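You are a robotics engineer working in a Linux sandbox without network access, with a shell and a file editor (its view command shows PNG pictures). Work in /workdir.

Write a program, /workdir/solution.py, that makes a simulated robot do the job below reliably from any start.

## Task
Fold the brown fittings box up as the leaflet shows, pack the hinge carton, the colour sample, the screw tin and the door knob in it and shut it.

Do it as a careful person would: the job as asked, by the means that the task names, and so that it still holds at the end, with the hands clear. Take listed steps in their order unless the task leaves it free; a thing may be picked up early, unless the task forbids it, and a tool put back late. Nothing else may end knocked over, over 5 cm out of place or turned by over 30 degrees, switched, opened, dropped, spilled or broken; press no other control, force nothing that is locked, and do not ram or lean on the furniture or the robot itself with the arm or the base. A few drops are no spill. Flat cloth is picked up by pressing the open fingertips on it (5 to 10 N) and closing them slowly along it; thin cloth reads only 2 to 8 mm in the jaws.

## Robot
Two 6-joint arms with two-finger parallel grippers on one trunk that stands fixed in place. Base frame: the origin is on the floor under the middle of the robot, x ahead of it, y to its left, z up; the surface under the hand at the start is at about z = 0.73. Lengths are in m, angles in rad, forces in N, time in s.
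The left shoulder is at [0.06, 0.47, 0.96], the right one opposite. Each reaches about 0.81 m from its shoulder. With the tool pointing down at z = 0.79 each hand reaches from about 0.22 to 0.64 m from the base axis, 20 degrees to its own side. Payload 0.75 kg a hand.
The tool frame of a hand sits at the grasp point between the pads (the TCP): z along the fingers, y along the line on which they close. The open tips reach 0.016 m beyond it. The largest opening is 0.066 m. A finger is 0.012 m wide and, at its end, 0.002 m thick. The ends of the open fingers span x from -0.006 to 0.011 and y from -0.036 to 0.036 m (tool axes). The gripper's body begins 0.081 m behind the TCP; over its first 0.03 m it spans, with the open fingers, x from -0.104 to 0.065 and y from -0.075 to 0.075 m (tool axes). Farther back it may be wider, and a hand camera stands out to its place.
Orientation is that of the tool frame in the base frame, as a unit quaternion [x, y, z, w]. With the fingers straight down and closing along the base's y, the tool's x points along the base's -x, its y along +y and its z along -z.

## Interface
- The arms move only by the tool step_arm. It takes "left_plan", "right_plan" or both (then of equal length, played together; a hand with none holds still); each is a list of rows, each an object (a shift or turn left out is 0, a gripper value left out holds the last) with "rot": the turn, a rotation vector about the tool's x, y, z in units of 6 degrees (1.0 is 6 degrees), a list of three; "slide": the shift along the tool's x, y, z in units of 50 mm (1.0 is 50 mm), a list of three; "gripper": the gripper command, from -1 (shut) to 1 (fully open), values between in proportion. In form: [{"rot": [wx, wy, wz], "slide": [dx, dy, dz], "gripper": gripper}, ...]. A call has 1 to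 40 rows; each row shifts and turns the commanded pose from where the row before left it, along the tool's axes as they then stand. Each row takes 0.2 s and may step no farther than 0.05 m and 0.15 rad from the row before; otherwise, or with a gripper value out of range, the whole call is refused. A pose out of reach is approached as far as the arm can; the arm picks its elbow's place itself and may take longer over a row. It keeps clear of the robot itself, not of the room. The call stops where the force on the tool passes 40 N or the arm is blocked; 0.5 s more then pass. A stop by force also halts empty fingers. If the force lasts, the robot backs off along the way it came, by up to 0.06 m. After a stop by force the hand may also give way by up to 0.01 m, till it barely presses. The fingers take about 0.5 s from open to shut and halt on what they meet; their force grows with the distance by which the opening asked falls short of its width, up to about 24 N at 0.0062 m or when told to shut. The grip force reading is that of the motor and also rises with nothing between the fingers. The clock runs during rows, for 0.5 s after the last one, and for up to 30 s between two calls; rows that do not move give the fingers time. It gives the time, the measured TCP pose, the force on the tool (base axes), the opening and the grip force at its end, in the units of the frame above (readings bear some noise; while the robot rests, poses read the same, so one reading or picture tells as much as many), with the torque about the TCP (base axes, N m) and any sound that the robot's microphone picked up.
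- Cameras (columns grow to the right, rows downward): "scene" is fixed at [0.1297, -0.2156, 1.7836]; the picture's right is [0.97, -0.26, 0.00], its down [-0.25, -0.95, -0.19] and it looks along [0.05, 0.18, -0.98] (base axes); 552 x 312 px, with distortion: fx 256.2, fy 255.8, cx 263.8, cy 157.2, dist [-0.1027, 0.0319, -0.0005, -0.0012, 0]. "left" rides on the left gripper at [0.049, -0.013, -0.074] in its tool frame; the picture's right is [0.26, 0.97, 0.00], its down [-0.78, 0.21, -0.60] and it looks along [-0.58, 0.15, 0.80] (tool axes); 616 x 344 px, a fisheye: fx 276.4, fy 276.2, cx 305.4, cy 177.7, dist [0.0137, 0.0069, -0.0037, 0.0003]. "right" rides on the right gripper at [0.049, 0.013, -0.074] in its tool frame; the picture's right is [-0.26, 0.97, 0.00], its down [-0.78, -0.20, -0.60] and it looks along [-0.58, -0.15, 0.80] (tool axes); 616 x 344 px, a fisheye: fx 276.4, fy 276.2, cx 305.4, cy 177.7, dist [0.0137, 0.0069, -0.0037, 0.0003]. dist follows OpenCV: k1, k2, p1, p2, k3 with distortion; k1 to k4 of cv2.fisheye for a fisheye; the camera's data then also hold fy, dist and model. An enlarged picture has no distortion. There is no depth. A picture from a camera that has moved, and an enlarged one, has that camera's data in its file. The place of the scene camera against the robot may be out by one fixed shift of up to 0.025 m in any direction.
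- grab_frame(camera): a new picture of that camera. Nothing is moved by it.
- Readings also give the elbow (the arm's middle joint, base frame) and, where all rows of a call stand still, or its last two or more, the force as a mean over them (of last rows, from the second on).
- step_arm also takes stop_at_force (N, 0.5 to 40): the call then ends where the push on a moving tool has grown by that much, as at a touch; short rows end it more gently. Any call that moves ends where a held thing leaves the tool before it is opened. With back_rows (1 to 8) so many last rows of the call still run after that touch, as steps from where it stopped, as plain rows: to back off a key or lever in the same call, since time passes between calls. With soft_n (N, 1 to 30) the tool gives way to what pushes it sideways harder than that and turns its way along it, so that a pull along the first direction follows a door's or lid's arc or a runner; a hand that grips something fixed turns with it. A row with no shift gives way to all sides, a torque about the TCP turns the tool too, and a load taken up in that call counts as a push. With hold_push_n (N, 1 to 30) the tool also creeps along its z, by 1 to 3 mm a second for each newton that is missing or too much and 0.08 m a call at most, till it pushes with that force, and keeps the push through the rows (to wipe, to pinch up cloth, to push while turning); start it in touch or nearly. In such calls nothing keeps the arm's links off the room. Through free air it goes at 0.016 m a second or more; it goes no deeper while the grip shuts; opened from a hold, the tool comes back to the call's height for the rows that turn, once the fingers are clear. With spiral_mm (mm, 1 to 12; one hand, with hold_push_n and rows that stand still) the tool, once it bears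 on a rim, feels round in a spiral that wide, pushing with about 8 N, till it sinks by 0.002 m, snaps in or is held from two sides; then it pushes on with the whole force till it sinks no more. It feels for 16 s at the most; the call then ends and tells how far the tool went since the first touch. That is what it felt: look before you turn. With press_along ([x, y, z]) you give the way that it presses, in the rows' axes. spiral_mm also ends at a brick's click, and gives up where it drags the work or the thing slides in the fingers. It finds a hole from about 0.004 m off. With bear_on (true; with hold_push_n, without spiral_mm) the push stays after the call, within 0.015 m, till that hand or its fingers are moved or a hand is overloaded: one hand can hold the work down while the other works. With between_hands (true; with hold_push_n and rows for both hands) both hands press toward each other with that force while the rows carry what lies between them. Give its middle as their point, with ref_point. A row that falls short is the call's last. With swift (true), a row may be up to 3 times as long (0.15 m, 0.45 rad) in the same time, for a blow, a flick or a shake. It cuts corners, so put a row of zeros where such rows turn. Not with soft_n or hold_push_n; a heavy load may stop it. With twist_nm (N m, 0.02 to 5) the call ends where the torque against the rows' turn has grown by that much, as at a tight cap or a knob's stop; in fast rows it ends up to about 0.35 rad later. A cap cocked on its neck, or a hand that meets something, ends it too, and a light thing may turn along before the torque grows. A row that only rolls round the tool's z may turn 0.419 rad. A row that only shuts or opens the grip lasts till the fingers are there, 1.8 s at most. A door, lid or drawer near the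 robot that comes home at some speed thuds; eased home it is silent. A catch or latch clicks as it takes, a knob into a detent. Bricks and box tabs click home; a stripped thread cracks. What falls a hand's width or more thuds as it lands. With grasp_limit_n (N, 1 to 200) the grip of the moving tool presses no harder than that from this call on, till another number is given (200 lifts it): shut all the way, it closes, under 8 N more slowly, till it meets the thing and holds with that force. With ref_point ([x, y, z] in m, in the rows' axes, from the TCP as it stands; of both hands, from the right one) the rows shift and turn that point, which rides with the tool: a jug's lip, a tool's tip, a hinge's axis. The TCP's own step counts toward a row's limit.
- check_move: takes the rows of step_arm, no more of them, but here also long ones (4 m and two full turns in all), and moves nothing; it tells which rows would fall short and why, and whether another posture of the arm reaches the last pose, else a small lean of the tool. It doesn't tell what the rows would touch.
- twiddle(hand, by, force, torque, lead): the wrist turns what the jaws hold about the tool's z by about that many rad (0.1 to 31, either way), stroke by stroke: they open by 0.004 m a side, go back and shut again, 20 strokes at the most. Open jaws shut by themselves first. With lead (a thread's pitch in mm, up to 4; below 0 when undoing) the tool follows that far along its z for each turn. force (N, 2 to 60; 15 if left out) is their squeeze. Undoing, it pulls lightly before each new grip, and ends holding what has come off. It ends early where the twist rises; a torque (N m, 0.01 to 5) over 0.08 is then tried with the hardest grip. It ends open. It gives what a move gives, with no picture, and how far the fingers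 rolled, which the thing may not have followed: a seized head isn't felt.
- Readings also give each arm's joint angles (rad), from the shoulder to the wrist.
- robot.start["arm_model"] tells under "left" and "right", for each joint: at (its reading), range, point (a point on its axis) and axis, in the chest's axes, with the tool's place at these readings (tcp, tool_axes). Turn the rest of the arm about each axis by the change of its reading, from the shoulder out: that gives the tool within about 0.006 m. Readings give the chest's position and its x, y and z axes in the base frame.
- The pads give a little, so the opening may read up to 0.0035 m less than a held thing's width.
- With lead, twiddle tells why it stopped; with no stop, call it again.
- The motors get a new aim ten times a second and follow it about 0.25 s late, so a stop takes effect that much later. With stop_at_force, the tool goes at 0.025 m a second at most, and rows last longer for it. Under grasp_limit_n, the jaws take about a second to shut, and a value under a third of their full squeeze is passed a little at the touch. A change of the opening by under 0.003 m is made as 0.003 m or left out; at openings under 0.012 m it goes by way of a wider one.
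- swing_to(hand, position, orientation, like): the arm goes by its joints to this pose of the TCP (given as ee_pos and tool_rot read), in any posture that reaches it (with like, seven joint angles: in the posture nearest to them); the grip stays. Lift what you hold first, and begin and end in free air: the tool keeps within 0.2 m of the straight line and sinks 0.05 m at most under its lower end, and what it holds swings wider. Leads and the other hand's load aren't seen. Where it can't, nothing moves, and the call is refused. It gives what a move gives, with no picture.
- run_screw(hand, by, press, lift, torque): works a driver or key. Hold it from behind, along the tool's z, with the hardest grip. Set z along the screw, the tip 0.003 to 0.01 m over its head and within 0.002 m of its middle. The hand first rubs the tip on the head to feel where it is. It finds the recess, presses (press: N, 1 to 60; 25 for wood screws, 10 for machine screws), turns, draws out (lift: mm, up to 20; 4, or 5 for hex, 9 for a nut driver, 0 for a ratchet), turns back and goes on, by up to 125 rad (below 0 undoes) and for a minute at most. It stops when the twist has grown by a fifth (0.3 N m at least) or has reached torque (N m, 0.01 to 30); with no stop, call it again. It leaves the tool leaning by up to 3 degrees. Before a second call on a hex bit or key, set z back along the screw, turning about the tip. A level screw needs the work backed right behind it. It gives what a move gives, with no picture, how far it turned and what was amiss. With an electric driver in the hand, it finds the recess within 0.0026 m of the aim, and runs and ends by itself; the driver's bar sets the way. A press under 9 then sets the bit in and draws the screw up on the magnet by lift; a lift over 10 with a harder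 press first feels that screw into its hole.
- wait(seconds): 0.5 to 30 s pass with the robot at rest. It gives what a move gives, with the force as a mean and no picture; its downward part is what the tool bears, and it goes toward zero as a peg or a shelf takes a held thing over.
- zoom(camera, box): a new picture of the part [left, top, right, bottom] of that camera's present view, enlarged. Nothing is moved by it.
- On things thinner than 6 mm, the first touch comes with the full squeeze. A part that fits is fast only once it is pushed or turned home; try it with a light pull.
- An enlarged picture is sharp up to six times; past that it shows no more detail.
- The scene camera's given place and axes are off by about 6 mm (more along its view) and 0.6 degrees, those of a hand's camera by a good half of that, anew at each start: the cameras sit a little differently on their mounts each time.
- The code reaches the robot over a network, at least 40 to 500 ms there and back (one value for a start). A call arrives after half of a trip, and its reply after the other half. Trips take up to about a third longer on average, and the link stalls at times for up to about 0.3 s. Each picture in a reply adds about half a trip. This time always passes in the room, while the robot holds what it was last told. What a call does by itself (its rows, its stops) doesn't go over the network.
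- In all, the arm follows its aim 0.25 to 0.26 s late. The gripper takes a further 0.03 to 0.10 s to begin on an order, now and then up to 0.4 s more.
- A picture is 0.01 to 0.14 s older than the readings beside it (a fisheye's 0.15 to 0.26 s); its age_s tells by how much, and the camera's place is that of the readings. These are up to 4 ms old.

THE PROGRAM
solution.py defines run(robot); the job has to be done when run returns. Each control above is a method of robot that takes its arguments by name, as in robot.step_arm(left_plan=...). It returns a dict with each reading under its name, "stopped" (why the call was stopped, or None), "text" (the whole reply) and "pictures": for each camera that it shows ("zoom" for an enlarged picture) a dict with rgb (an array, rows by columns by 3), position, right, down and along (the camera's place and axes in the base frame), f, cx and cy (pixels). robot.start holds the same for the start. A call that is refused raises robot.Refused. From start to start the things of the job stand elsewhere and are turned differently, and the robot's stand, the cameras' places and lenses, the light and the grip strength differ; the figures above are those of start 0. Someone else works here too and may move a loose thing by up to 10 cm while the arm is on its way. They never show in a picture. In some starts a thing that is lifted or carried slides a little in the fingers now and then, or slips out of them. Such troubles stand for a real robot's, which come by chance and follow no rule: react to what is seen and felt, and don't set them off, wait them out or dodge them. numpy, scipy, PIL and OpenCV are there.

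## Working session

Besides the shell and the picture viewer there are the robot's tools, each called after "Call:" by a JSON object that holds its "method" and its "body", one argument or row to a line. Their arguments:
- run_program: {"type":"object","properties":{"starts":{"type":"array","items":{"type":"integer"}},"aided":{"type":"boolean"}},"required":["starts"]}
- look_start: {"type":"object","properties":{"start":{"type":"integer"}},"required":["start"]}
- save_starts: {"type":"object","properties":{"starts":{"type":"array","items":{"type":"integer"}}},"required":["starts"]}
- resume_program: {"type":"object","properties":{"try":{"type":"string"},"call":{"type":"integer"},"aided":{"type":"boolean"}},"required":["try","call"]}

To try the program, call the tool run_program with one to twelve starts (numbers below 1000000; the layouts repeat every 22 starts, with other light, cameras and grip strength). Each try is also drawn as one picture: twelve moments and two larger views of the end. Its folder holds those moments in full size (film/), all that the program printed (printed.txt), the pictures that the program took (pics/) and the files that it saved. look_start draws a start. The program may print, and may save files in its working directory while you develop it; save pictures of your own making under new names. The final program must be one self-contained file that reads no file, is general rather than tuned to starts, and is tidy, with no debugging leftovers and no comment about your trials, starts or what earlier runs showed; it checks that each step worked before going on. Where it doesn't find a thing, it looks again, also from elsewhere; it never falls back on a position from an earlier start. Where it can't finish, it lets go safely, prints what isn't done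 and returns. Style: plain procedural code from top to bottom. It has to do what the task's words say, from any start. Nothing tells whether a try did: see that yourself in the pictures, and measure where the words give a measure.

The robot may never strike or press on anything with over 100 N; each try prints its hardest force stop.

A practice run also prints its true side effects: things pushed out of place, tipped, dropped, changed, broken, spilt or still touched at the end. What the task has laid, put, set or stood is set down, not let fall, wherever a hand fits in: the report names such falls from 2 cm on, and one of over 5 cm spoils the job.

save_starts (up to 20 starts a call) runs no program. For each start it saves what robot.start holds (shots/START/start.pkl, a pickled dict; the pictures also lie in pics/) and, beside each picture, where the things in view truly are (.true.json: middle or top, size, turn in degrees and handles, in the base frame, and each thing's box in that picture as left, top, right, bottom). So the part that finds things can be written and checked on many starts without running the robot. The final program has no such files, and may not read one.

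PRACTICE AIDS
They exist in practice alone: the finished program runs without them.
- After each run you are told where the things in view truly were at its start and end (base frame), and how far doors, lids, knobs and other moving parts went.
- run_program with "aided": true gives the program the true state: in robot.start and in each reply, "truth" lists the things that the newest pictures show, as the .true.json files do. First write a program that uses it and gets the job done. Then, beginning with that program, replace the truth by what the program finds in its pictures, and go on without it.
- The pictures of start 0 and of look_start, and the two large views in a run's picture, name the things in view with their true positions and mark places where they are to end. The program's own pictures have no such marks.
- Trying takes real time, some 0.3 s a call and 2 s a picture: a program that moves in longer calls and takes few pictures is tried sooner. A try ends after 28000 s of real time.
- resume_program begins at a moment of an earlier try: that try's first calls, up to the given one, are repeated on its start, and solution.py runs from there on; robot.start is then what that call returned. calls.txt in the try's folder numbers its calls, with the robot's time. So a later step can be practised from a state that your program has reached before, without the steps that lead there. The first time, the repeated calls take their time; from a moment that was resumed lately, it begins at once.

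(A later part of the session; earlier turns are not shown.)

```bash
cd /workdir; cat src/3_sight.py
```

```text
# ---------------------------------------------------------------- pictures

def project(picture, points):
    """The pixels at which points of the base frame appear."""
    x, y, z = np.moveaxis((points - picture["position"]) @ picture["axes"], -1, 0)
    k = picture["dist"]
    if picture["model"] == "fisheye":
        radius = np.hypot(x, y) + 1e-9
        t = np.arctan2(radius, z)
        scale = t * (1 + k[0] * t ** 2 + k[1] * t ** 4 + k[2] * t ** 6 + k[3] * t ** 8) / radius
        scale = np.where(t < 1.15, scale, 1e3)
    else:
        squared = (x * x + y * y) / (z * z)
        scale = (1 + k[0] * squared + k[1] * squared ** 2 + k[4] * squared ** 3) / z
    return np.stack([picture["cx"] + picture["f"] * x * scale, picture["cy"] + picture["fy"] * y * scale], -1)


def sampled(image, pixels, outside=0.0):
    pixels = np.clip(pixels, -100, 2000).astype(np.float32)
    return cv2.remap(image, pixels[..., 0], pixels[..., 1], cv2.INTER_LINEAR, borderValue=(outside,) * 3)


def given_camera(data):
    """Place and axes of a camera as the robot gives them."""
    left, _, right = np.linalg.svd(np.column_stack([data["right"], data["down"], data["along"]]))
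    return Pose(np.array(data["position"]) * 1000, left @ right)


def hand_camera(hand, q, offsets, mount):
    tool = forward(hand, q + offsets)
    return Pose(tool.p + tool.R @ mount.p, tool.R @ mount.R)


def arm_spheres(hand, q, width, fingers_only=False):
    """Centres and radii of spheres that cover an arm."""
    _, (start, _, elbow, wrist, _, _), tool = links(hand, q)
    parts = [(0, sign * (width / 2 + y), z, radius) for sign in (1, -1) for y, z, radius in (
        (2, 10, 7), (5, -2, 12), (9, -18, 18), (15, -40, 27), (28, -62, 30))]
    spheres = []
    if not fingers_only:
        spheres += [(*centre, 65) for centre in (start - 70 * UP, *np.linspace(start, elbow, 6))]
        spheres += [(*centre, 45) for centre in np.linspace(elbow, wrist, 9)]
        parts += [(0, 0, -160, 50), (0, -40, -95, 50), (0, 40, -95, 50), (-85, 0, -115, 45), (50, 0, -85, 42)]
    return np.array(spheres + [(*(tool.p + tool.R @ part[:3]), part[3]) for part in parts])


def behind_robot(picture, points):
    """Which of the points the arms or their stand hide from the camera."""
    eye = picture["position"]
    ray, centres = unit(points - eye), picture["spheres"][:, :3] - eye
    along = ray @ centres.T
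    arms = np.any((dot(centres, centres) - along ** 2 < picture["spheres"][:, 3] ** 2) & (along > 0), axis=-1)
    return arms | (eye[0] < STAND[0]) & (np.cross(STAND - eye, ray)[..., 1] > 0)


def as_picture(camera, data):
    """A picture with its calibrated camera, and with how brown and how light each pixel is."""
    colour = cv2.GaussianBlur(data["rgb"].astype(np.float32), (0, 0), 0.8)
    red, green, blue = cv2.split(colour)
    spheres = [arm_spheres(hand, joints(hand) + ARM[hand]["offsets"], opening(hand), hand == camera) for hand in HANDS]
    picture = {"camera": camera, "colour": colour, "spheres": np.vstack(spheres),
               "brown": (red - green) / (red + green + 8) + 0.4 * (green - blue) / (green + blue + 8),
               "light": np.log(colour.mean(2) + 8), "model": data.get("model"), "dist": data.get("dist", np.zeros(5)),
               "f": data["f"], "fy": data.get("fy", data["f"]), "cx": data["cx"], "cy": data["cy"]}
    picture["dark"] = (picture["light"] < np.percentile(picture["light"], 80) - 0.7).astype(np.float32)
    if camera == "scene":
        given, error = given_camera(data), CAMERA[camera]["error"]
        picture.update(position=given.p + error[:3], axes=rotation(error[3:]) @ given.R)
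    else:
        place = hand_camera(camera, joints(camera), ARM[camera]["offsets"], CAMERA[camera]["mount"])
        picture.update(position=place.p, axes=place.R, joints=joints(camera))
    return picture


def take(camera):
    return as_picture(camera, call("grab_frame", camera=camera)["pictures"][camera])


def zoom_on(points, margin):
    """The part of the scene camera's view that holds the points, enlarged."""
    scene = as_picture("scene", ROBOT["link"].start["pictures"]["scene"])
    pixels = project(scene, np.vstack([points + margin * level(heading) for heading in range(0, 360, 45)]))
    size = np.array(scene["light"].shape[::-1])
    extent = size * min(1, max(np.ptp(pixels, axis=0) / size))
    corner = np.clip((pixels.min(0) + pixels.max(0) - extent) / 2, 0, size - extent)
    reply = call("zoom", camera="scene", box=[*corner.tolist(), *(corner + extent).tolist()])
    return as_picture("scene", reply["pictures"]["zoom"])


def plane_grid(middle, radius, cell):
    """Level points round a middle: columns run along x and rows along y."""
    span = np.arange(-int(radius / cell), int(radius / cell) + 1) * cell
    return middle + np.stack([*np.meshgrid(span, span), np.zeros((len(span), len(span)))], -1)


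def shadow_mask(picture, polygons, middle, radius, cell):
    """What the polygons cover of the plane grid, as the camera sees them."""
    eye, half = picture["position"], int(radius / cell)
    mask = np.zeros((2 * half + 1, 2 * half + 1), np.uint8)
    for polygon in polygons:
        cast = eye + (polygon - eye) * ((middle[2] - eye[2]) / (polygon[:, 2:] - eye[2]))
        cv2.fillPoly(mask, [np.round(((cast - middle)[:, :2] / cell + half) * 16).astype(np.int32)], 1, shift=4)
    return mask


def grown(mask, cells):
    return cv2.dilate(mask, cv2.getStructuringElement(cv2.MORPH_ELLIPSE, (2 * int(cells) + 1,) * 2))


def mean_under(image, mask):
    """The mean of the image under the mask, for every place of the mask's middle."""
    return cv2.filter2D(image, -1, mask.astype(np.float32) / mask.sum(), borderType=cv2.BORDER_CONSTANT)


# ---------------------------------------------------------------- following the box

def flat_map():
    """The number of the panel, from 1, at each millimetre of the flat blank."""
    labels = np.zeros((720, 320), np.uint8)
    for number, panel in enumerate(PANELS.values(), 1):
        cv2.fillPoly(labels, [np.round((panel.outline + (160, 360)) * 16).astype(np.int32)], number, shift=4)
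    return labels


FLAT_MAP = flat_map()


def panel_at(flat):
    cell = np.round(np.clip(flat[..., :2] + (160, 360), 0, (319, 719))).astype(int)
    return FLAT_MAP[cell[..., 1], cell[..., 0]].astype(int) - 1


def rim_samples():
    """Points along each panel's rim on both faces, with the way outward, the face and the panel's number."""
    samples = []
    for number, panel in enumerate(PANELS.values()):
        corners = np.insert(panel.outline, 2, CARD / 2, axis=1)
        following = np.roll(corners, -1, axis=0)
        sense = np.sign(np.cross(corners, following)[:, 2].sum())
        for a, b in zip(corners, following):
            count = int(length(b - a) / 6) if length(b - a) > 12 else 0
            for i, face in itertools.product(range(count), (1, -1)):
                samples.append((*(a + (b - a) * (i + 0.5) / count + face * UP * CARD / 2),
                                *np.cross(unit(b - a), UP) * sense, face, number))
    samples = np.array(samples)
    return samples[:, :3], samples[:, 3:6], samples[:, 6], samples[:, 7].astype(int)


RIM_POINT, RIM_OUTWARD, RIM_FACE, RIM_PANEL = rim_samples()
RIM_CUT = panel_at(RIM_POINT + 3.5 * RIM_OUTWARD) < 0


def first_hits(rotations, shifts, eye, points):
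    """For rays from the eye through points: the first panel met, and how far along, as a share of the way."""
    start = np.einsum("kji,kj->ki", rotations, eye - shifts)
    ray = (points - eye) @ rotations
    share = (CARD / 2 - start[:, 2:]) / np.where(np.abs(ray[..., 2]) < 1e-6, 1e-6, ray[..., 2])
    met = panel_at(start[:, None] + share[..., None] * ray) == np.arange(len(NAMES))[:, None]
    share = np.where(met & (share > 0), share, np.inf)
    return share.argmin(0), share.min(0)


def visible_edges(picture, box, names):
    """The rim samples of these panels that should show as edges in the picture."""
    frames = panel_frames(box["angles"])
    rotations, shifts = (np.array(part) for part in zip(*frames.values()))
    eye = to_box(picture["position"], box)
    chosen = np.isin(RIM_PANEL, [NAMES.index(name) for name in names])
    panel = RIM_PANEL[chosen]
    point = np.einsum("nij,nj->ni", rotations[panel], RIM_POINT[chosen]) + shifts[panel]
    outward = np.einsum("nij,nj->ni", rotations[panel], RIM_OUTWARD[chosen])
    face = rotations[panel][:, :, 2] * RIM_FACE[chosen, None]
    ray, tangent = unit(point - eye), np.cross(outward, face)
    contour = (dot(face, ray) < 0) != (dot(outward, ray) < 0)
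    ridge = (dot(face, ray) < 0) & (dot(outward, ray) < -0.3) & RIM_CUT[chosen]
    away = unit(np.cross(tangent, ray))
    away *= np.sign(dot(away, outward + face))[:, None]
    behind, depth = first_hits(rotations, shifts, eye, point + 2.5 * away)
    gap = np.abs(dot(point - shifts[behind], rotations[behind][:, :, 2]) - CARD / 2)
    free = contour & np.isinf(depth)
    shown = free | contour & (depth > 1) & (gap > 4) | ridge & (depth > 1)
    shown &= (1 - first_hits(rotations, shifts, eye, point)[1]) * length(point - eye) < 3
    pixel, aside, along = (project(picture, from_box(point + step, box)) for step in (0, away, tangent))
    normal = unit(along - pixel)[:, ::-1] * (1, -1)
    scale = dot(aside - pixel, normal)
    shown &= np.all((pixel > 3) & (pixel < np.array(picture["light"].shape[::-1]) - 4), axis=1)
    shown &= ~behind_robot(picture, from_box(point, box))
    edges = {"panel": panel, "point": point, "away": away, "pixel": pixel, "free": free, "scale": np.abs(scale),
             "normal": normal * np.sign(scale)[:, None], "weight": np.minimum(1, length(along - pixel))}
    return {key: value[shown] for key, value in edges.items()}


def edge_strength(picture, edges, reach):
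    """How much the picture looks like each edge, at half pixels up to the reach to both sides of it.

    Against the room an edge is where the card's colour ends, against other card where the light changes.
    Also tells where there is no card, and where dark parts of the robot may be in the way.
    """
    offsets = np.arange(-reach - 2, reach + 2.1, 0.5)
    pixels = edges["pixel"][:, None] + offsets[:, None] * edges["normal"][:, None]
    colours = CAMERA[picture["camera"]]
    card = (sampled(picture["brown"], pixels) - colours["table"]) / (colours["card"] - colours["table"])
    light = sampled(picture["light"], pixels)
    dark = ((sampled(picture["dark"], pixels, 1) > 0.3) & (card < 0.6)).astype(np.uint8)
    hidden = cv2.dilate(dark, np.ones((1, 13), np.uint8))[:, 4:-4] > 0
    card = np.clip(card, -0.3, 1.5)
    inside, outside = card[:, :-8], card[:, 8:]
    shading = np.abs(light[:, :-8] - light[:, 8:]) / 0.35 * (np.minimum(inside, outside) > 0.5)
    strength = np.where(edges["free"][:, None], (inside - outside) * (outside < 0.7), shading)
    return strength * ~hidden, (inside < 0.4) & ~hidden, hidden


def agreement(pictures, box, names, play=0):
    """The evidence for the panels' edges being within the play of where the model has them, and how much was seen."""
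    evidence = seen = 0.0
    reach = 6 if play else 1
    astray = np.maximum(0, np.abs(np.arange(-reach, reach + 0.1, 0.5)) - 1)
    for picture in pictures:
        edges = visible_edges(picture, box, names)
        if len(edges["point"]):
            strength, bare, hidden = edge_strength(picture, edges, reach)
            near = np.clip(1 - astray / (1e-6 + play * edges["scale"][:, None]), 0, 1)
            weight = edges["weight"] * ~(hidden * near).any(1) * np.where(edges["free"], 1, 0.6)
            evidence += weight @ ((np.clip(strength, 0, 1) * near).max(1) - 0.3 - 0.4 * (bare | (near < 0.5)).all(1))
            seen += weight.sum()
    return evidence, seen


def edge_equations(picture, box, names, creases, reach):
    """The pixels by which edges lie off the model, and how these follow the box, its creases and the camera."""
    edges = visible_edges(picture, box, names)
    if not len(edges["point"]):
        return np.zeros((0, 9 + len(creases))), np.zeros(0), np.zeros(0)
    strength = edge_strength(picture, edges, reach)[0]
    rows, best = np.arange(len(strength)), np.clip(strength.argmax(1), 1, strength.shape[1] - 2)
    before, peak, after = (strength[rows, best + i] for i in (-1, 0, 1))
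    fine = np.clip((before - after) / np.minimum(before - 2 * peak + after, -1e-6) / 2, -1, 1)
    found = (peak > 0.35) & (peak >= np.maximum(before, after)) & (np.minimum(before, after) > 0)
    if reach > 4:
        found &= edges["free"]
    point, away, frames = edges["point"], edges["away"], panel_frames(box["angles"])
    outward = away @ box_axes(box).T
    columns = [outward[:, 0], outward[:, 1], np.cross(from_box(point, box) - box["centre"], outward)[:, 2] / 57.3]
    for name in creases:
        R, shift = frames[name]
        pivot, axis = R @ (PANELS[name].crease + UP * CARD / 2) + shift, R @ np.cross(PANELS[name].outward, UP)
        carried = np.isin(edges["panel"], [NAMES.index(other_name) for other_name in carried_by(name)])
        columns.append(carried * dot(np.cross(axis, point - pivot), away) / 57.3)
    columns += [*-outward.T, *np.cross(outward, from_box(point, box) - picture["position"]).T / 57.3]
    spread = np.hypot(0.5 + reach / 8, 0.5 * edges["scale"])
    slopes = np.column_stack(columns) * (edges["scale"] / spread)[:, None]
    weight = edges["weight"] * np.where(edges["free"], 1, 0.3) / 3
    return slopes[found], (((best + fine) / 2 - reach) / spread)[found], weight[found]


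def fit_model(pictures, box, names, creases, reaches, box_play, camera_play):
    """Shifts the box, its creases and the cameras, each within its play, till the edges match the pictures.

    Returns the inverse of the covariance of these changes.
    """
    shared = 3 + len(creases)
    play = np.array([*box_play, *creases.values(), *np.repeat(camera_play, 3).tolist() * len(pictures)], float)
    total = np.zeros(len(play))
    for reach in reaches:
        parts = [edge_equations(picture, box, names, creases, reach) for picture in pictures]
        slopes = np.vstack([np.hstack([part[0][:, :shared], np.kron(np.eye(len(parts))[i], part[0][:, shared:])])
                            for i, part in enumerate(parts)])
        misses, weight = (np.concatenate([part[i] for part in parts]) for i in (1, 2))
        change = np.zeros(len(play))
        for _ in range(5):
            trust = weight / (1 + (misses - slopes @ change) ** 2)
            information = slopes.T @ (slopes * trust[:, None]) + np.diag(play ** -2)
            change = np.linalg.solve(information, slopes.T @ (trust * misses) - total / play ** 2)
        total += change
        box.update(centre=box["centre"] + (*change[:2], 0), heading=box["heading"] + change[2])
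        box["angles"] = {**box["angles"], **{name: box["angles"][name] + c for name, c in zip(creases, change[3:])}}
        for picture, shift in zip(pictures, change[shared:].reshape(-1, 6)):
            picture.update(position=picture["position"] + shift[:3], axes=rotation(shift[3:]) @ picture["axes"])
    return information


def search_box(picture, box, radius, turns):
    """The box laid where its outline best covers what is brown, within a radius and at one of the turns."""
    cell, size = 4, 380
    grid = plane_grid(box["centre"], radius + size, cell)
    pixels = project(picture, grid)
    brown = sampled(picture["brown"], pixels)
    clear = (sampled(picture["dark"], pixels, 1) < 0.3) & ~behind_robot(picture, grid)
    if clear.sum() < 500:
        return dict(box)
    card = np.clip((brown - np.percentile(brown[clear], 25)) / 0.05 - 1.8, -1, 1).astype(np.float32) * clear
    near = length(grid - box["centre"]) <= radius
    best, found = -np.inf, None
    for heading in box["heading"] + np.array(turns):
        mask = shadow_mask(picture, outlines({**box, "heading": heading}), box["centre"], size, cell)
        ring = grown(mask, 25 / cell) - mask
        score = np.where(near, mean_under(card, mask) - mean_under(card, ring), -np.inf)
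        if score.max() > best:
            best, found = score.max(), {**box, "heading": heading, "centre": grid.reshape(-1, 3)[score.argmax()]}
    return found


def learn_colours(picture, box):
    """Notes how brown the flat blank and the table round it are to this camera."""
    grid = plane_grid(box["centre"], 380, 4)
    pixels = project(picture, grid)
    brown = sampled(picture["brown"], pixels)
    clear = (sampled(picture["dark"], pixels, 1) < 0.3) & ~behind_robot(picture, grid)
    mask = shadow_mask(picture, outlines(box), box["centre"], 380, 4)
    card, table = brown[clear & (mask > 0)], brown[clear & (grown(mask, 10) > mask)]
    if min(len(card), len(table)) < 100 or np.median(card) - np.median(table) < 0.06:
        raise RuntimeError("the flat box is not to be seen")
    CAMERA[picture["camera"]].update(card=np.median(card), table=np.median(table))


def matches(pictures, box, names):
    evidence, seen = agreement(pictures, box, names)
    return seen > 15 and evidence > 0.2 * seen


def scan_creases(pictures, box, ranges, names):
    """Sets a group of creases to the angles, within their ranges, that the pictures bear out best."""
    spacing = 2 if len(ranges) == 1 else 4
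    options = [{**box["angles"], **dict(zip(ranges, angles))}
               for angles in itertools.product(*(np.arange(low, high + 1, spacing) for low, high in ranges.values()))]
    box["angles"] = max(options, key=lambda angles: agreement(pictures, {**box, "angles": angles}, names, 8)[0])


def fitted(pictures, box, names):
    box = dict(box)
    fit_model(pictures, box, names, {}, (14, 8, 5, 3), (10, 10, 3), (0.3, 0.05))
    return box


def find_again(pictures, ranges, names):
    """The box as it is found when it has moved, whatever the angles of its creases are within their ranges."""
    boxes = []
    for share in np.linspace(0, 1, 7 if ranges else 1):
        angles = {name: low + share * (high - low) for name, (low, high) in ranges.items()}
        box = search_box(pictures[0], {**BOX, "angles": {**BOX["angles"], **angles}}, 130, range(-44, 45, 4))
        boxes.append(fitted([dict(picture) for picture in pictures], box, names))
    return fitted(pictures, max(boxes, key=lambda box: agreement(pictures, box, names)[0]), names)


def look(*groups, hands=HANDS):
    """Brings BOX up to date. Each group gives creases that have been worked, with the range that each may be in."""
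    pictures = [zoom_on(np.vstack(outlines(BOX)), 25)] + [take(hand) for hand in hands if not aim(hand).force.any()]
    unsure = [{name for crease in group for name in carried_by(crease)} for group in groups]
    sure = [name for name in NAMES if not any(name in names for names in unsure)]
    box = fitted(pictures, BOX, sure)
    if not matches(pictures, box, sure):
        pictures[0] = zoom_on(np.vstack(outlines(BOX)), 130)
        box = find_again(pictures, groups[0] if groups else {}, sure)
    for i, group in enumerate(groups):
        scan_creases(pictures, box, group, unsure[i].difference(*unsure[i + 1:]))
    loose = carried_by("back wall") if is_tray() else NAMES[1:]
    bent = {name: 3 for name in loose if abs(box["angles"][name]) > 3}
    fit_model(pictures, box, NAMES, bent, (3, 2, 2), (2, 2, 1), (0.7, 0.15))
    if not matches(pictures, box, NAMES):
        raise RuntimeError("the box is not to be seen")
    BOX.update(box)
```

```bash
cd /workdir; cat src/4_survey.py src/5_handle.py
```

```text
# ---------------------------------------------------------------- finding the box and calibrating

WORK_MIDDLE = np.array([440.0, 0.0, TABLE])

# Where each hand looks at its own end of the blank: u, v toward that end, distance, tilt, sway and twist.
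CALIBRATION_VIEWS = ((0, 10, 330, 0, 5, 0), (-60, 30, 230, -10, -12, -60), (-50, 30, 230, 10, 0, -135),
                     (70, 30, 210, 20, 25, -70), (-20, 50, 200, 15, 45, 20), (70, 30, 220, 20, 15, 80),
                     (-60, 30, 210, 0, 10, 125), (-80, 40, 200, -15, 30, 40))


def begin(robot):
    ROBOT.update(link=robot, reading=robot.start, clicks=0)
    CAMERA["scene"] = {"error": np.zeros(6)}
    BOX.clear()
    PLACES.clear()
    for hand in HANDS:
        ARM[hand] = {"offsets": np.zeros(6)}
        restart_from_here(hand, OPEN)
        tool, camera = actual(hand), given_camera(robot.start["pictures"][hand])
        CAMERA[hand] = {"mount": Pose(tool.R.T @ (camera.p - tool.p), tool.R.T @ camera.R)}


def stand_aside(choice=0):
    """Takes both hands back to where they hide least from the scene camera, or to the next best place."""
    eye = given_camera(ROBOT["link"].start["pictures"]["scene"]).p

    def hiding(hand, pose):
        view = {"position": eye, "spheres": arm_spheres(hand, inverse(hand, pose), OPEN)}
        return round(behind_robot(view, plane_grid(WORK_MIDDLE, 260, 20)).mean(), 1)

    ways = {}
    for hand in HANDS:
        points = np.array([(70.0, 190, 1010), (200, 480, 1010)]) * (1, side_of(hand), 1)
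        poses = [Pose(point, natural(hand, point), OPEN) for point in points]
        ways[hand] = route(hand, sorted(poses, key=lambda pose: hiding(hand, pose))[choice], 260)
    move(ways)


def in_sight(distance):
    """The point of the tool's frame, at a distance from the hand's camera, that the fingers do not hide."""
    return np.array([49 - 0.36 * distance, 0, distance - 74])


def align_scene_camera(picture):
    """Corrects the scene camera so that it shows the blank where BOX has it."""
    given = given_camera(ROBOT["link"].start["pictures"]["scene"])
    fit_model([picture], dict(BOX), NAMES, {}, (20, 12, 8, 5, 3, 2), (0.01, 0.01, 0.01), (15, 0.6))
    CAMERA["scene"]["error"] = np.array([*(picture["position"] - given.p),
                                         *rotation_vector(picture["axes"] @ given.R.T)])


def find_blank():
    """Finds the flat blank with the scene camera."""
    for choice in (0, 1, 0):
        stand_aside(choice)
        box = {"centre": WORK_MIDDLE, "heading": 1.0, "angles": dict.fromkeys(NAMES[1:], 0.0)}
        box = search_box(zoom_on(WORK_MIDDLE + np.outer((1, -1), 330 * V), 260), box, 300, range(0, 360, 3))
        picture = zoom_on(np.vstack(outlines(box)), 45)
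        try:
            learn_colours(picture, box)
        except RuntimeError:
            continue
        fit_model([picture], box, NAMES, {}, (20, 12, 8, 5, 3), (30, 30, 5), (10, 0.3))
        if matches([picture], box, NAMES):
            BOX.update(box)
            return align_scene_camera(picture)
    raise RuntimeError("the flat box is not to be found")


def sighting(hand, first):
    """The hand camera's pose against the blank as its picture shows it, with a weighting. None if unclear."""
    picture, box = take(hand), dict(BOX)
    if first:
        box = search_box(picture, box, 70, range(-8, 9, 2))
        learn_colours(picture, box)
    information = fit_model([picture], box, NAMES, {}, (30, 20, 12, 8, 5, 3, 2), (0.01, 0.01, 0.01), (15, 3))
    if not matches([picture], box, NAMES):
        return None
    covariance = np.linalg.inv(information[3:, 3:]) + np.diag(np.repeat((0.5, 0.12), 3) ** 2)
    back = turn(UP, -box["heading"])
    return (hand, picture["joints"], Pose(back @ (picture["position"] - box["centre"]), back @ picture["axes"]),
            np.linalg.cholesky(np.linalg.inv(covariance)).T)


def adjust_arms(sightings, box, mounts):
    """Finds the joint offsets, camera mounts and place of the blank that best explain the sightings."""
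    play = np.array([20, 20, 2] + ([0.015, 0.01, 0.015, 0.035, 0.035, 0.035] + [3] * 3 + [0.35] * 3) * 2)

    def unpacked(x):
        values = dict(zip(HANDS, (x * play)[3:].reshape(2, 12)))
        return (box["centre"] + (*(x * play)[:2], 0), box["heading"] + x[2] * play[2],
                {hand: (y[:6], Pose(mounts[hand].p + y[6:9], rotation(y[9:]) @ mounts[hand].R))
                 for hand, y in values.items()})

    def misfit(x):
        centre, heading, arms = unpacked(x)
        errors, ahead = [x], turn(UP, heading)
        for hand, q, seen, weighting in sightings:
            camera = hand_camera(hand, q, *arms[hand])
            error = weighting @ (*(camera.p - centre - ahead @ seen.p), *rotation_vector(camera.R @ (ahead @ seen.R).T))
            errors.append(error / (1 + error @ error / 25) ** 0.35)
        return np.concatenate(errors)

    centre, heading, arms = unpacked(least_squares(misfit, np.zeros(len(play)), ftol=1e-5).x)
    BOX.update(centre=centre, heading=heading)
    for hand, (offsets, mount) in arms.items():
        q = ARM[hand]["q"] + offsets - ARM[hand]["offsets"]
        ARM[hand].update(offsets=offsets, q=q, aim=forward(hand, q)._replace(width=aim(hand).width))
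        CAMERA[hand]["mount"] = mount


def calibration_pose(hand, u, v, distance, tilt, sway, twist):
    target = from_box((u, 110 + v if end_of(hand) > 0 else -230 - v, 0))
    R = natural(hand, target) @ turn(V, -tilt) @ turn(U, sway * side_of(hand)) @ turn(UP, twist * side_of(hand))
    return raised(hand, Pose(target - R @ in_sight(distance), R, OPEN), 80)


def calibrate():
    """Learns from views of the flat blank how far the arms and cameras lie from where they are read."""
    mounts = {hand: CAMERA[hand]["mount"] for hand in HANDS}
    for _ in range(3):
        find_blank()
        box, sightings = dict(BOX), []
        for view in CALIBRATION_VIEWS:
            poses = {hand: calibration_pose(hand, *view) for hand in HANDS}
            poses = {hand: pose for hand, pose in poses.items() if awkwardness(hand, pose) < 1}
            if poses:
                move({hand: route(hand, pose, 80) for hand, pose in poses.items()}, still=2)
                seen = [sighting(hand, all(s[0] != hand for s in sightings)) for hand in poses]
                sightings += filter(None, seen)
                adjust_arms(sightings, box, mounts)
        stand_aside()
        picture = zoom_on(np.vstack(outlines(box)), 45)
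        if matches([picture], box, NAMES) and all(sum(s[0] == hand for s in sightings) >= 5 for hand in HANDS):
            ahead = turn(UP, BOX["heading"] - box["heading"])
            picture.update(position=BOX["centre"] + ahead @ (picture["position"] - box["centre"]),
                           axes=ahead @ picture["axes"])
            return align_scene_camera(picture)
    raise RuntimeError("the cameras and arms cannot be brought to agree")


# ---------------------------------------------------------------- finding the things to pack

# Size, colour, gripping force, and the place in the box: away from the robot and toward its left.
Item = namedtuple("Item", "size colour force place")
ITEMS = {"hinge carton": Item((82, 46, 23), "blue", 10, (36, -25)),
         "colour sample": Item((66, 44, 18), "black", 10, (-36, -32)),
         "screw tin": Item((43, 43, 21), "red", 12, (-36, 36)),
         "door knob": Item((30, 30, 23), "brass", 12, (36, 42))}

# Where a thing is, and its length, width and height as it rests there.
Place = namedtuple("Place", "centre heading size")


def is_round(size):
    return size[0] == size[1]


def ways_to_rest(name):
    """The sizes of a thing that lies flat and, unless it is round, that stands on its edge or on its end."""
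    long, wide, high = flat = ITEMS[name].size
    return [flat] if is_round(flat) else [flat, (long, high, wide), (wide, high, long)]


def footprint(centre, heading, size):
    if is_round(size):
        return centre + np.array([level(a) for a in range(0, 360, 20)]) * size[0] / 2
    corners = np.array([(1, 1, 0), (-1, 1, 0), (-1, -1, 0), (1, -1, 0)]) * size / 2
    return centre + corners @ turn(UP, -heading)


def likeness(colours, kind):
    """From 0 to 1, how far each of the colours is of the kind."""
    red, green, blue = cv2.split(colours)
    warm, yellow = (red - green) / (red + green + 8), (green - blue) / (green + blue + 8)
    cold = (blue - red) / (blue + red + 8)
    light = np.log(colours.mean(2) + 8)
    measure = {"blue": (cold - 0.08) / 0.12, "red": (warm - yellow - 0.08) / 0.1, "brass": (yellow - warm - 0.18) / 0.1,
               "black": np.minimum((np.percentile(light, 75) - light - 0.2) / 0.25, (0.2 - np.abs(cold)) / 0.06)}
    return np.clip(measure[kind], 0, 1)


def search_item(picture, name, size, middle, radius, cell):
    """How well a thing matches the picture at its best within a radius of a point, and its place there."""
    middle, window = np.array([*middle[:2], TABLE + size[2] / 2]), 75
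    grid = plane_grid(middle, radius + window, cell)
    like = likeness(sampled(picture["colour"], project(picture, grid)), ITEMS[name].colour)
    allowed = (length(grid - middle) <= radius) & (grid[..., 0] > 190) & ~behind_robot(picture, grid)
    best = -1.0, Place(middle, 0.0, size)
    for heading in [0] if is_round(size) else np.arange(0, 180, 3 * cell):
        layers = [footprint(middle + UP * size[2] * t, heading, size) for t in np.linspace(-0.5, 0.5, 9)]
        mask = shadow_mask(picture, layers, middle, window, cell)
        rim = mask & grown(1 - mask, 9 / cell)
        score = mean_under(like, rim) - mean_under(like, grown(mask, 9 / cell) - mask)
        if ITEMS[name].colour == "black":  # it bears a white label
            label = shadow_mask(picture, [middle + (layers[-1] - middle) * (0.35, 0.35, 1)], middle, window, cell)
            score -= 0.3 * mean_under(like, label)
        score = np.where(allowed, score, -1)
        if score.max() > best[0]:
            best = score.max(), Place(grid.reshape(-1, 3)[score.argmax()], float(heading), size)
    return best


def spot_item(picture, name, middle, radius, fallen=False):
    """Notes in PLACES where the picture shows the thing, if it does. Unless it has fallen, it lies flat."""
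    found = []
    for size in ways_to_rest(name) if fallen else [ITEMS[name].size]:
        rough = search_item(picture, name, size, middle, radius, 3)[1]
        found.append(search_item(picture, name, size, rough.centre, 12, 1))
    score, place = max(found, key=lambda match: match[0])
    if score > 0.45:
        PLACES[name] = place
    return score > 0.45


def view_from_above(middle):
    """A picture from the nearer hand, held high over a place on the table."""
    hand = HANDS[int(middle[1] < 0)]
    R = natural(hand, middle)
    move({hand: route(hand, raised(hand, Pose(middle - R @ in_sight(400), R, OPEN), 260), 260)}, still=2)
    return take(hand)


def survey(names):
    """Looks for things all over the table: with the scene camera, then from elsewhere with the hands'."""
    stand_aside()
    missing = list(names)
    for y in (300, -370, 0):
        middle = WORK_MIDDLE + y * V
        picture = zoom_on(middle[None], 300) if missing else None
        missing = [name for name in missing if not spot_item(picture, name, middle, 310)]
    for y, x in itertools.product((400, 150, -150, -450), (330, 550)):
        if missing:
            middle = np.array([x, y, TABLE])
            picture = view_from_above(middle)
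            missing = [name for name in missing if not spot_item(picture, name, middle, 220)]
            stand_aside()
    if missing:
        raise RuntimeError(f"not to be found: {', '.join(missing)}")


# ---------------------------------------------------------------- carrying things

HAND_BLOCKS = np.array([[-120, -75, -145, 68, 75, -70], [-28, -63, -70, 28, 63, -35], [-15, -47, -35, 15, 47, 16]])
HANDS_ROOM = np.array([(-75, 350, 0), (-160, 60, 0), (-160, -60, 0), (160, -60, 0), (160, 60, 0), (110, 350, 0)])
FROM_ABOVE = {"position": WORK_MIDDLE + 1e6 * UP}


def work_place():
    """The box as it lies best for both hands."""
    sign = np.sign(sin(BOX["heading"]))
    return {**BOX, "centre": np.array([392, 36 * sign, TABLE]), "heading": 92 * sign}


def on_the_way(goal, share):
    return {**BOX, "centre": BOX["centre"] + share * (goal["centre"] - BOX["centre"]),
            "heading": BOX["heading"] + share * wrapped(goal["heading"] - BOX["heading"])}


def room_left(points):
    """How far points lie from the part of the table that the box and the hands will sweep."""
    goal = work_place()
    polygons = [outline for share in np.linspace(0, 1, 15) for outline in outlines(on_the_way(goal, share))]
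    mask = shadow_mask(FROM_ABOVE, polygons + [from_box(HANDS_ROOM, goal)], WORK_MIDDLE, 700, 5)
    cells = np.clip(np.round((points - WORK_MIDDLE)[..., :2] / 5 + 140), 0, 280).astype(int)
    return 5 * cv2.distanceTransform(1 - mask, cv2.DIST_L2, 5)[cells[..., 1], cells[..., 0]]


def half_size(name):
    return length(footprint(np.zeros(3), 0, ITEMS[name].size)).max()


def obstacles(name):
    """Points on the raised panels of the box and on the other things."""
    corners = [np.linspace(outline, np.roll(outline, 1, axis=0), 8).reshape(-1, 3) for outline in outlines(BOX)]
    points = np.vstack(corners + [footprint(*PLACES[thing]) for thing in PLACES if thing != name])
    return points[points[:, 2] > TABLE + 8]


def crowding(pose, points):
    """Grows from 0 as the open hand comes near any of the points or the table, or reaches beyond the work."""
    local = ((points - pose.p) @ pose.R)[:, None]
    outside = np.maximum(HAND_BLOCKS[:, :3] - local, local - HAND_BLOCKS[:, 3:]).max(2)
    body = HAND_CORNERS @ pose.R.T + pose.p
    return (max(0, 15 - outside.min(initial=15)) / 8 + max(0, TABLE + 35 - body[:, 2].min()) / 4
            + max(0, body[:, 0].max() - 650) / 40)


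def grasp_pose(centre, heading, tilt, floor=TABLE):
    """Jaws round a thing, closing across the heading and leaning along it."""
    R = frame(level(heading) * sin(tilt) - UP * cos(tilt), level(heading))
    return Pose(np.array([*centre[:2], floor + 4 + 6 * (abs(sin(tilt)) + cos(tilt))]) - 10 * R[:, 2], R)


def plan_carry(name, goal, goal_headings, floor, most_tilt):
    """The hand, its heading and tilt at the thing, and its pose at the goal that are least awkward."""
    centre, heading, size = PLACES[name]
    points, plans = obstacles(name), []
    for hand, tilt in itertools.product(HANDS, range(-most_tilt, most_tilt + 1, 5)):
        picks = {h: grasp_pose(centre, h, tilt) for h in heading + np.arange(0, 360, 20 if is_round(size) else 180)}
        costs = {h: awkwardness(hand, pose) + crowding(pose, points) + abs(inverse(hand, pose)[5]) / 20
                 for h, pose in picks.items()}
        best = min(costs, key=costs.get)
        for pose in (grasp_pose(goal, h, tilt, floor) for h in goal_headings):
            cost = awkwardness(hand, pose) + abs(inverse(hand, pose)[5]) / 20 + abs(tilt) / 50
            plans.append((costs[best] + cost + (floor == TABLE) * crowding(pose, points), hand, best, tilt, pose))
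    return min(plans, key=lambda plan: plan[0])[1:]


def free_height(hand):
    """The height at which a hand passes over its end of the box."""
    names = carried_by("back wall") if end_of(hand) < 0 else ["far side", "near side", "inner wall"]
    return 45 + max(outline[:, 2].max() - TABLE for name, outline in zip(NAMES, outlines(BOX)) if name in names)


def holds(hand, name):
    """Whether the jaws stand as wide as the thing. A round thing may be held any way up."""
    size = ITEMS[name].size
    return (10 if is_round(size) else size[1] - 7) < opening(hand) < size[1] + 5


def pick_up(name, hand, heading, tilt):
    """Comes down on the thing, looking on the way, and grips it. False if it has to be planned anew."""
    for distance in (110, 45):
        before = PLACES[name]
        pose = within_reach(hand, backed(grasp_pose(before.centre, heading, tilt), distance))._replace(width=OPEN)
        move({hand: route(hand, pose, max(100, free_height(hand))) if distance > 100 else [pose]}, still=2)
        if not spot_item(take(hand), name, before.centre, 130):
            raise RuntimeError(f"the {name} is not where it was")
        turned = wrapped(PLACES[name].heading - before.heading, 180)
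        if length(PLACES[name].centre - before.centre) > 25 or abs(turned) > 15:
            return False
        heading += turned
    pose = within_reach(hand, grasp_pose(PLACES[name].centre, heading, tilt))
    move({hand: [backed(pose, 26)]}, pace=15, grasp_limit_n=ITEMS[name].force)
    settle(hand)
    move({hand: [pose]}, pace=7)
    grip(hand, 0, closing=OPEN, still=6)
    if not holds(hand, name):
        raise RuntimeError(f"the {name} was missed")
    return True


def set_down(name, hand, pose):
    """Carries the thing to the pose, lets go of it there and looks whether it stays."""
    height = free_height(hand)
    way = route(hand, within_reach(hand, above(pose, 60)), height)
    for part in (way[:1], way[1:], [above(pose, 12)]):
        move({hand: part}, pace=25, carrying=True)
        if not holds(hand, name):
            raise RuntimeError(f"the {name} slipped out of the fingers")
    settle(hand)
    move({hand: [pose._replace(force=-2 * UP)]}, pace=4, still=1)
    grip(hand, min(OPEN, opening(hand) + 11), closing=5)
    move({hand: [above(pose, 60), within_reach(hand, backed(pose, 110))._replace(width=OPEN)]}, pace=20, still=2)
    goal = pose.p + 10 * pose.R[:, 2]
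    if not spot_item(take(hand), name, goal, 30):
        raise RuntimeError(f"the {name} is not where it was put")


def bare_table(picture, grid):
    """Where in the grid the picture shows nothing but the table."""
    pixels = project(picture, grid)
    light, brown = sampled(picture["light"], pixels), sampled(picture["brown"], pixels)
    bare = (np.abs(brown - CAMERA[picture["camera"]]["table"]) < 0.08) & (light > 0) & ~behind_robot(picture, grid)
    return bare & (np.abs(light - np.median(light[bare] if bare.any() else 0)) < 0.3)


def free_spot(name):
    """The nearest bare place for a thing that is within easy reach and out of the way of the work."""
    centre, size = PLACES[name].centre, half_size(name)
    others = [PLACES[thing].centre for thing in PLACES if thing != name]
    middle = np.array([450, 330 * np.sign(centre[1]), TABLE])
    grid = plane_grid(middle, 260, 5)
    stand_aside()
    bare = bare_table(zoom_on(middle[None], 260), grid) | bare_table(view_from_above(middle), grid)
    bare |= length(grid - centre) < size + 15
    disc = np.uint8(length(plane_grid(np.zeros(3), size + 15, 5)) < size + 15)
    known = [point[1] for point in (*others, centre, *np.vstack(outlines(BOX)))]
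    x, y = grid[..., 0], grid[..., 1]
    shortfalls = (size + 25 - room_left(grid), size + 65 - np.min([length(grid - p) for p in others], axis=0),
                  np.hypot(x - 60, np.abs(y) - 470) - 570, 3 * (min(345, centre[0]) - x), x - 590,
                  y - max(320, *known), min(-420, *known) - y, 100 * (0.95 - mean_under(np.float32(bare), disc)))
    cost = np.maximum(0, shortfalls).sum(0) + length(grid - centre) / 30
    return grid.reshape(-1, 3)[cost.argmin()]


def carry(name, hand, heading, tilt, pose):
    """Takes a thing to the pose and tells whether it did. If something is in the way there, it is put back."""
    if not pick_up(name, hand, heading, tilt):
        return False
    origin = aim(hand)
    try:
        set_down(name, hand, pose)
    except RuntimeError:
        if aim(hand).width == 0:
            PLACES[name] = PLACES[name]._replace(centre=actual(hand).p)
            if holds(hand, name):
                set_down(name, hand, origin)
        raise
    move({hand: [raised(hand, aim(hand), 100)]})
    return True


def park(name, goal):
    carry(name, *plan_carry(name, goal, range(0, 360, 30), TABLE, 45))


def let_go():
    """Eases off, opens both hands a little where they are and lifts them clear."""
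    for distance in (50, 20, 0):
        with contextlib.suppress(RuntimeError):
            move({hand: [aim(hand)._replace(force=NO_FORCE), above(actual(hand), 2)] for hand in HANDS}, pace=6)
            widths = {hand: min(OPEN, opening(hand) + 12) for hand in HANDS}
            move({hand: [aim(hand)._replace(width=width)] for hand, width in widths.items()}, closing=6, still=2)
            clear = {hand: within_reach(hand, backed(aim(hand), distance)) for hand in HANDS}
            return move({hand: [pose, raised(hand, pose, 120)] for hand, pose in clear.items()}, pace=15)


def recover(trouble):
    print(f"{trouble}; looking again")
    let_go()


def lay_flat(name):
    """Tips a thing that stands on its edge over, with shut fingertips against its top."""
    centre, heading, (_, thin, high) = PLACES[name]
    points, plans = obstacles(name), []
    for hand, push, facing in itertools.product(HANDS, (heading + 90, heading - 90), (heading, heading + 180)):
        R, landing = frame(-UP, level(facing)), centre + (thin + high) / 2 * level(push)
        way = [within_reach(hand, Pose(centre + ahead * level(push) + (high / 2 + rise) * UP, R, 0))
               for ahead, rise in ((-thin / 2 - 20, 1), (-thin / 2 - 4, 1), (thin / 2 + 12, 11))]
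        cost = sum(awkwardness(hand, pose) + crowding(pose, points) for pose in way)
        cost += length(landing - WORK_MIDDLE) / 100 - length(points - landing).min(initial=60) / 8
        plans.append((cost, hand, way))
    _, hand, way = min(plans, key=lambda plan: plan[0])
    move({hand: route(hand, above(way[0], 50), max(110, free_height(hand)))}, grasp_limit_n=FULL_GRIP)
    move({hand: way[:1]}, pace=15)
    settle(hand)
    move({hand: way[1:] + [above(way[-1], 20)]}, pace=5)


def retrieve(name):
    """Looks for a thing round the place where it was last known, then all over the table, and has it lie flat."""
    for _ in range(5):
        stand_aside()
        last = np.array([*PLACES[name].centre[:2], TABLE])
        scene = zoom_on(last[None], 200)
        if not any(spot_item(picture, name, last, 150, fallen=True) for picture in (view_from_above(last), scene)):
            survey([name])
        if PLACES[name].size == ITEMS[name].size:
            return stand_aside()
        lay_flat(name)
    raise RuntimeError(f"the {name} does not come to lie flat")


def clear_the_way():
    """Sets aside whatever lies where the box is to be folded, as far as there is a better place for it."""
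    for name in list(ITEMS) * 4:
        room = room_left(PLACES[name].centre)
        if room < half_size(name) + 12 and room_left(goal := free_spot(name)) > room + 8:
            try:
                park(name, goal)
            except RuntimeError as trouble:
                recover(trouble)
                retrieve(name)


# ---------------------------------------------------------------- keeping the box in place

def resting(hand):
    """Over the hand's end of the box, with its camera on it."""
    point = (-20, 235, 150) if end_of(hand) > 0 else (-20, -235, max(150, free_height(hand)))
    return at(point, upright(hand, 15), width=OPEN)


def rest(*hands):
    move({hand: route(hand, resting(hand), max(110, free_height(hand))) for hand in hands or HANDS}, still=2)


def inspect(*groups):
    """Looks at the box with the hands at rest, and if that fails with them out of the way."""
    rest()
    try:
        look(*groups)
    except RuntimeError:
        stand_aside()
        look(*groups, hands=())
        rest()


def come_close(poses):
    """Brings the hands to their poses and looks whether the box still lies where it did."""
    before = from_box((0, 100, 0)), from_box((0, -100, 0))
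    ways = {hand: route(hand, pose, max(100, free_height(hand))) for hand, pose in poses.items()}
    move(ways, still=2, grasp_limit_n=FULL_GRIP)
    look()
    if max(length(from_box((0, 100, 0)) - before[0]), length(from_box((0, -100, 0)) - before[1])) > 20:
        raise RuntimeError("the box has moved")


def out_of_place():
    goal = work_place()
    shift = goal["centre"] - BOX["centre"]
    play = 0.6 if is_tray() else 1
    return max(abs(shift[0] + 3) / 15, abs(shift[1]) / 22, abs(wrapped(goal["heading"] - BOX["heading"])) / 5) > play


def dragging(hand, goal, share, down=0, pull=0):
    """Shut fingertips on the base or the lid, so far along the box's way to the goal."""
    flat = 0, 40 if end_of(hand) > 0 else -215, CARD
    point, ahead = (from_box(flat, on_the_way(goal, share + t)) for t in (0, 0.01))
    pose = within_reach(hand, Pose(point + 16 * UP, natural(hand, point), 0, pull * unit(ahead - point) - down * UP))
    return pose._replace(p=pose.p + UP * 6 * length(pose.R[:2, 2]))


def drag_blank(goal):
    """Slides the box to the goal under the fingertips of both hands."""
    come_close({hand: above(dragging(hand, goal, 0), 70) for hand in HANDS})
    first = {hand: dragging(hand, goal, 0) for hand in HANDS}
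    move({hand: [above(pose, 10)] for hand, pose in first.items()})
    move({hand: [pose, pressing(pose, -12 * UP)] for hand, pose in first.items()}, pace=4, still=1)
    way = {hand: length(dragging(hand, goal, 1).p - pose.p) for hand, pose in first.items()}
    shares = steps(0, 1, int(max(way.values()) / 7) + 3)
    move({hand: [dragging(hand, goal, share, 12, min(8, way[hand])) for share in shares] for hand in HANDS}, still=2)
    move({hand: [actual(hand)._replace(force=-2 * UP)] for hand in HANDS}, still=1)
    move({hand: [above(aim(hand), 12)] for hand in HANDS}, pace=6)
    BOX.update(centre=goal["centre"], heading=goal["heading"])
    inspect()
```

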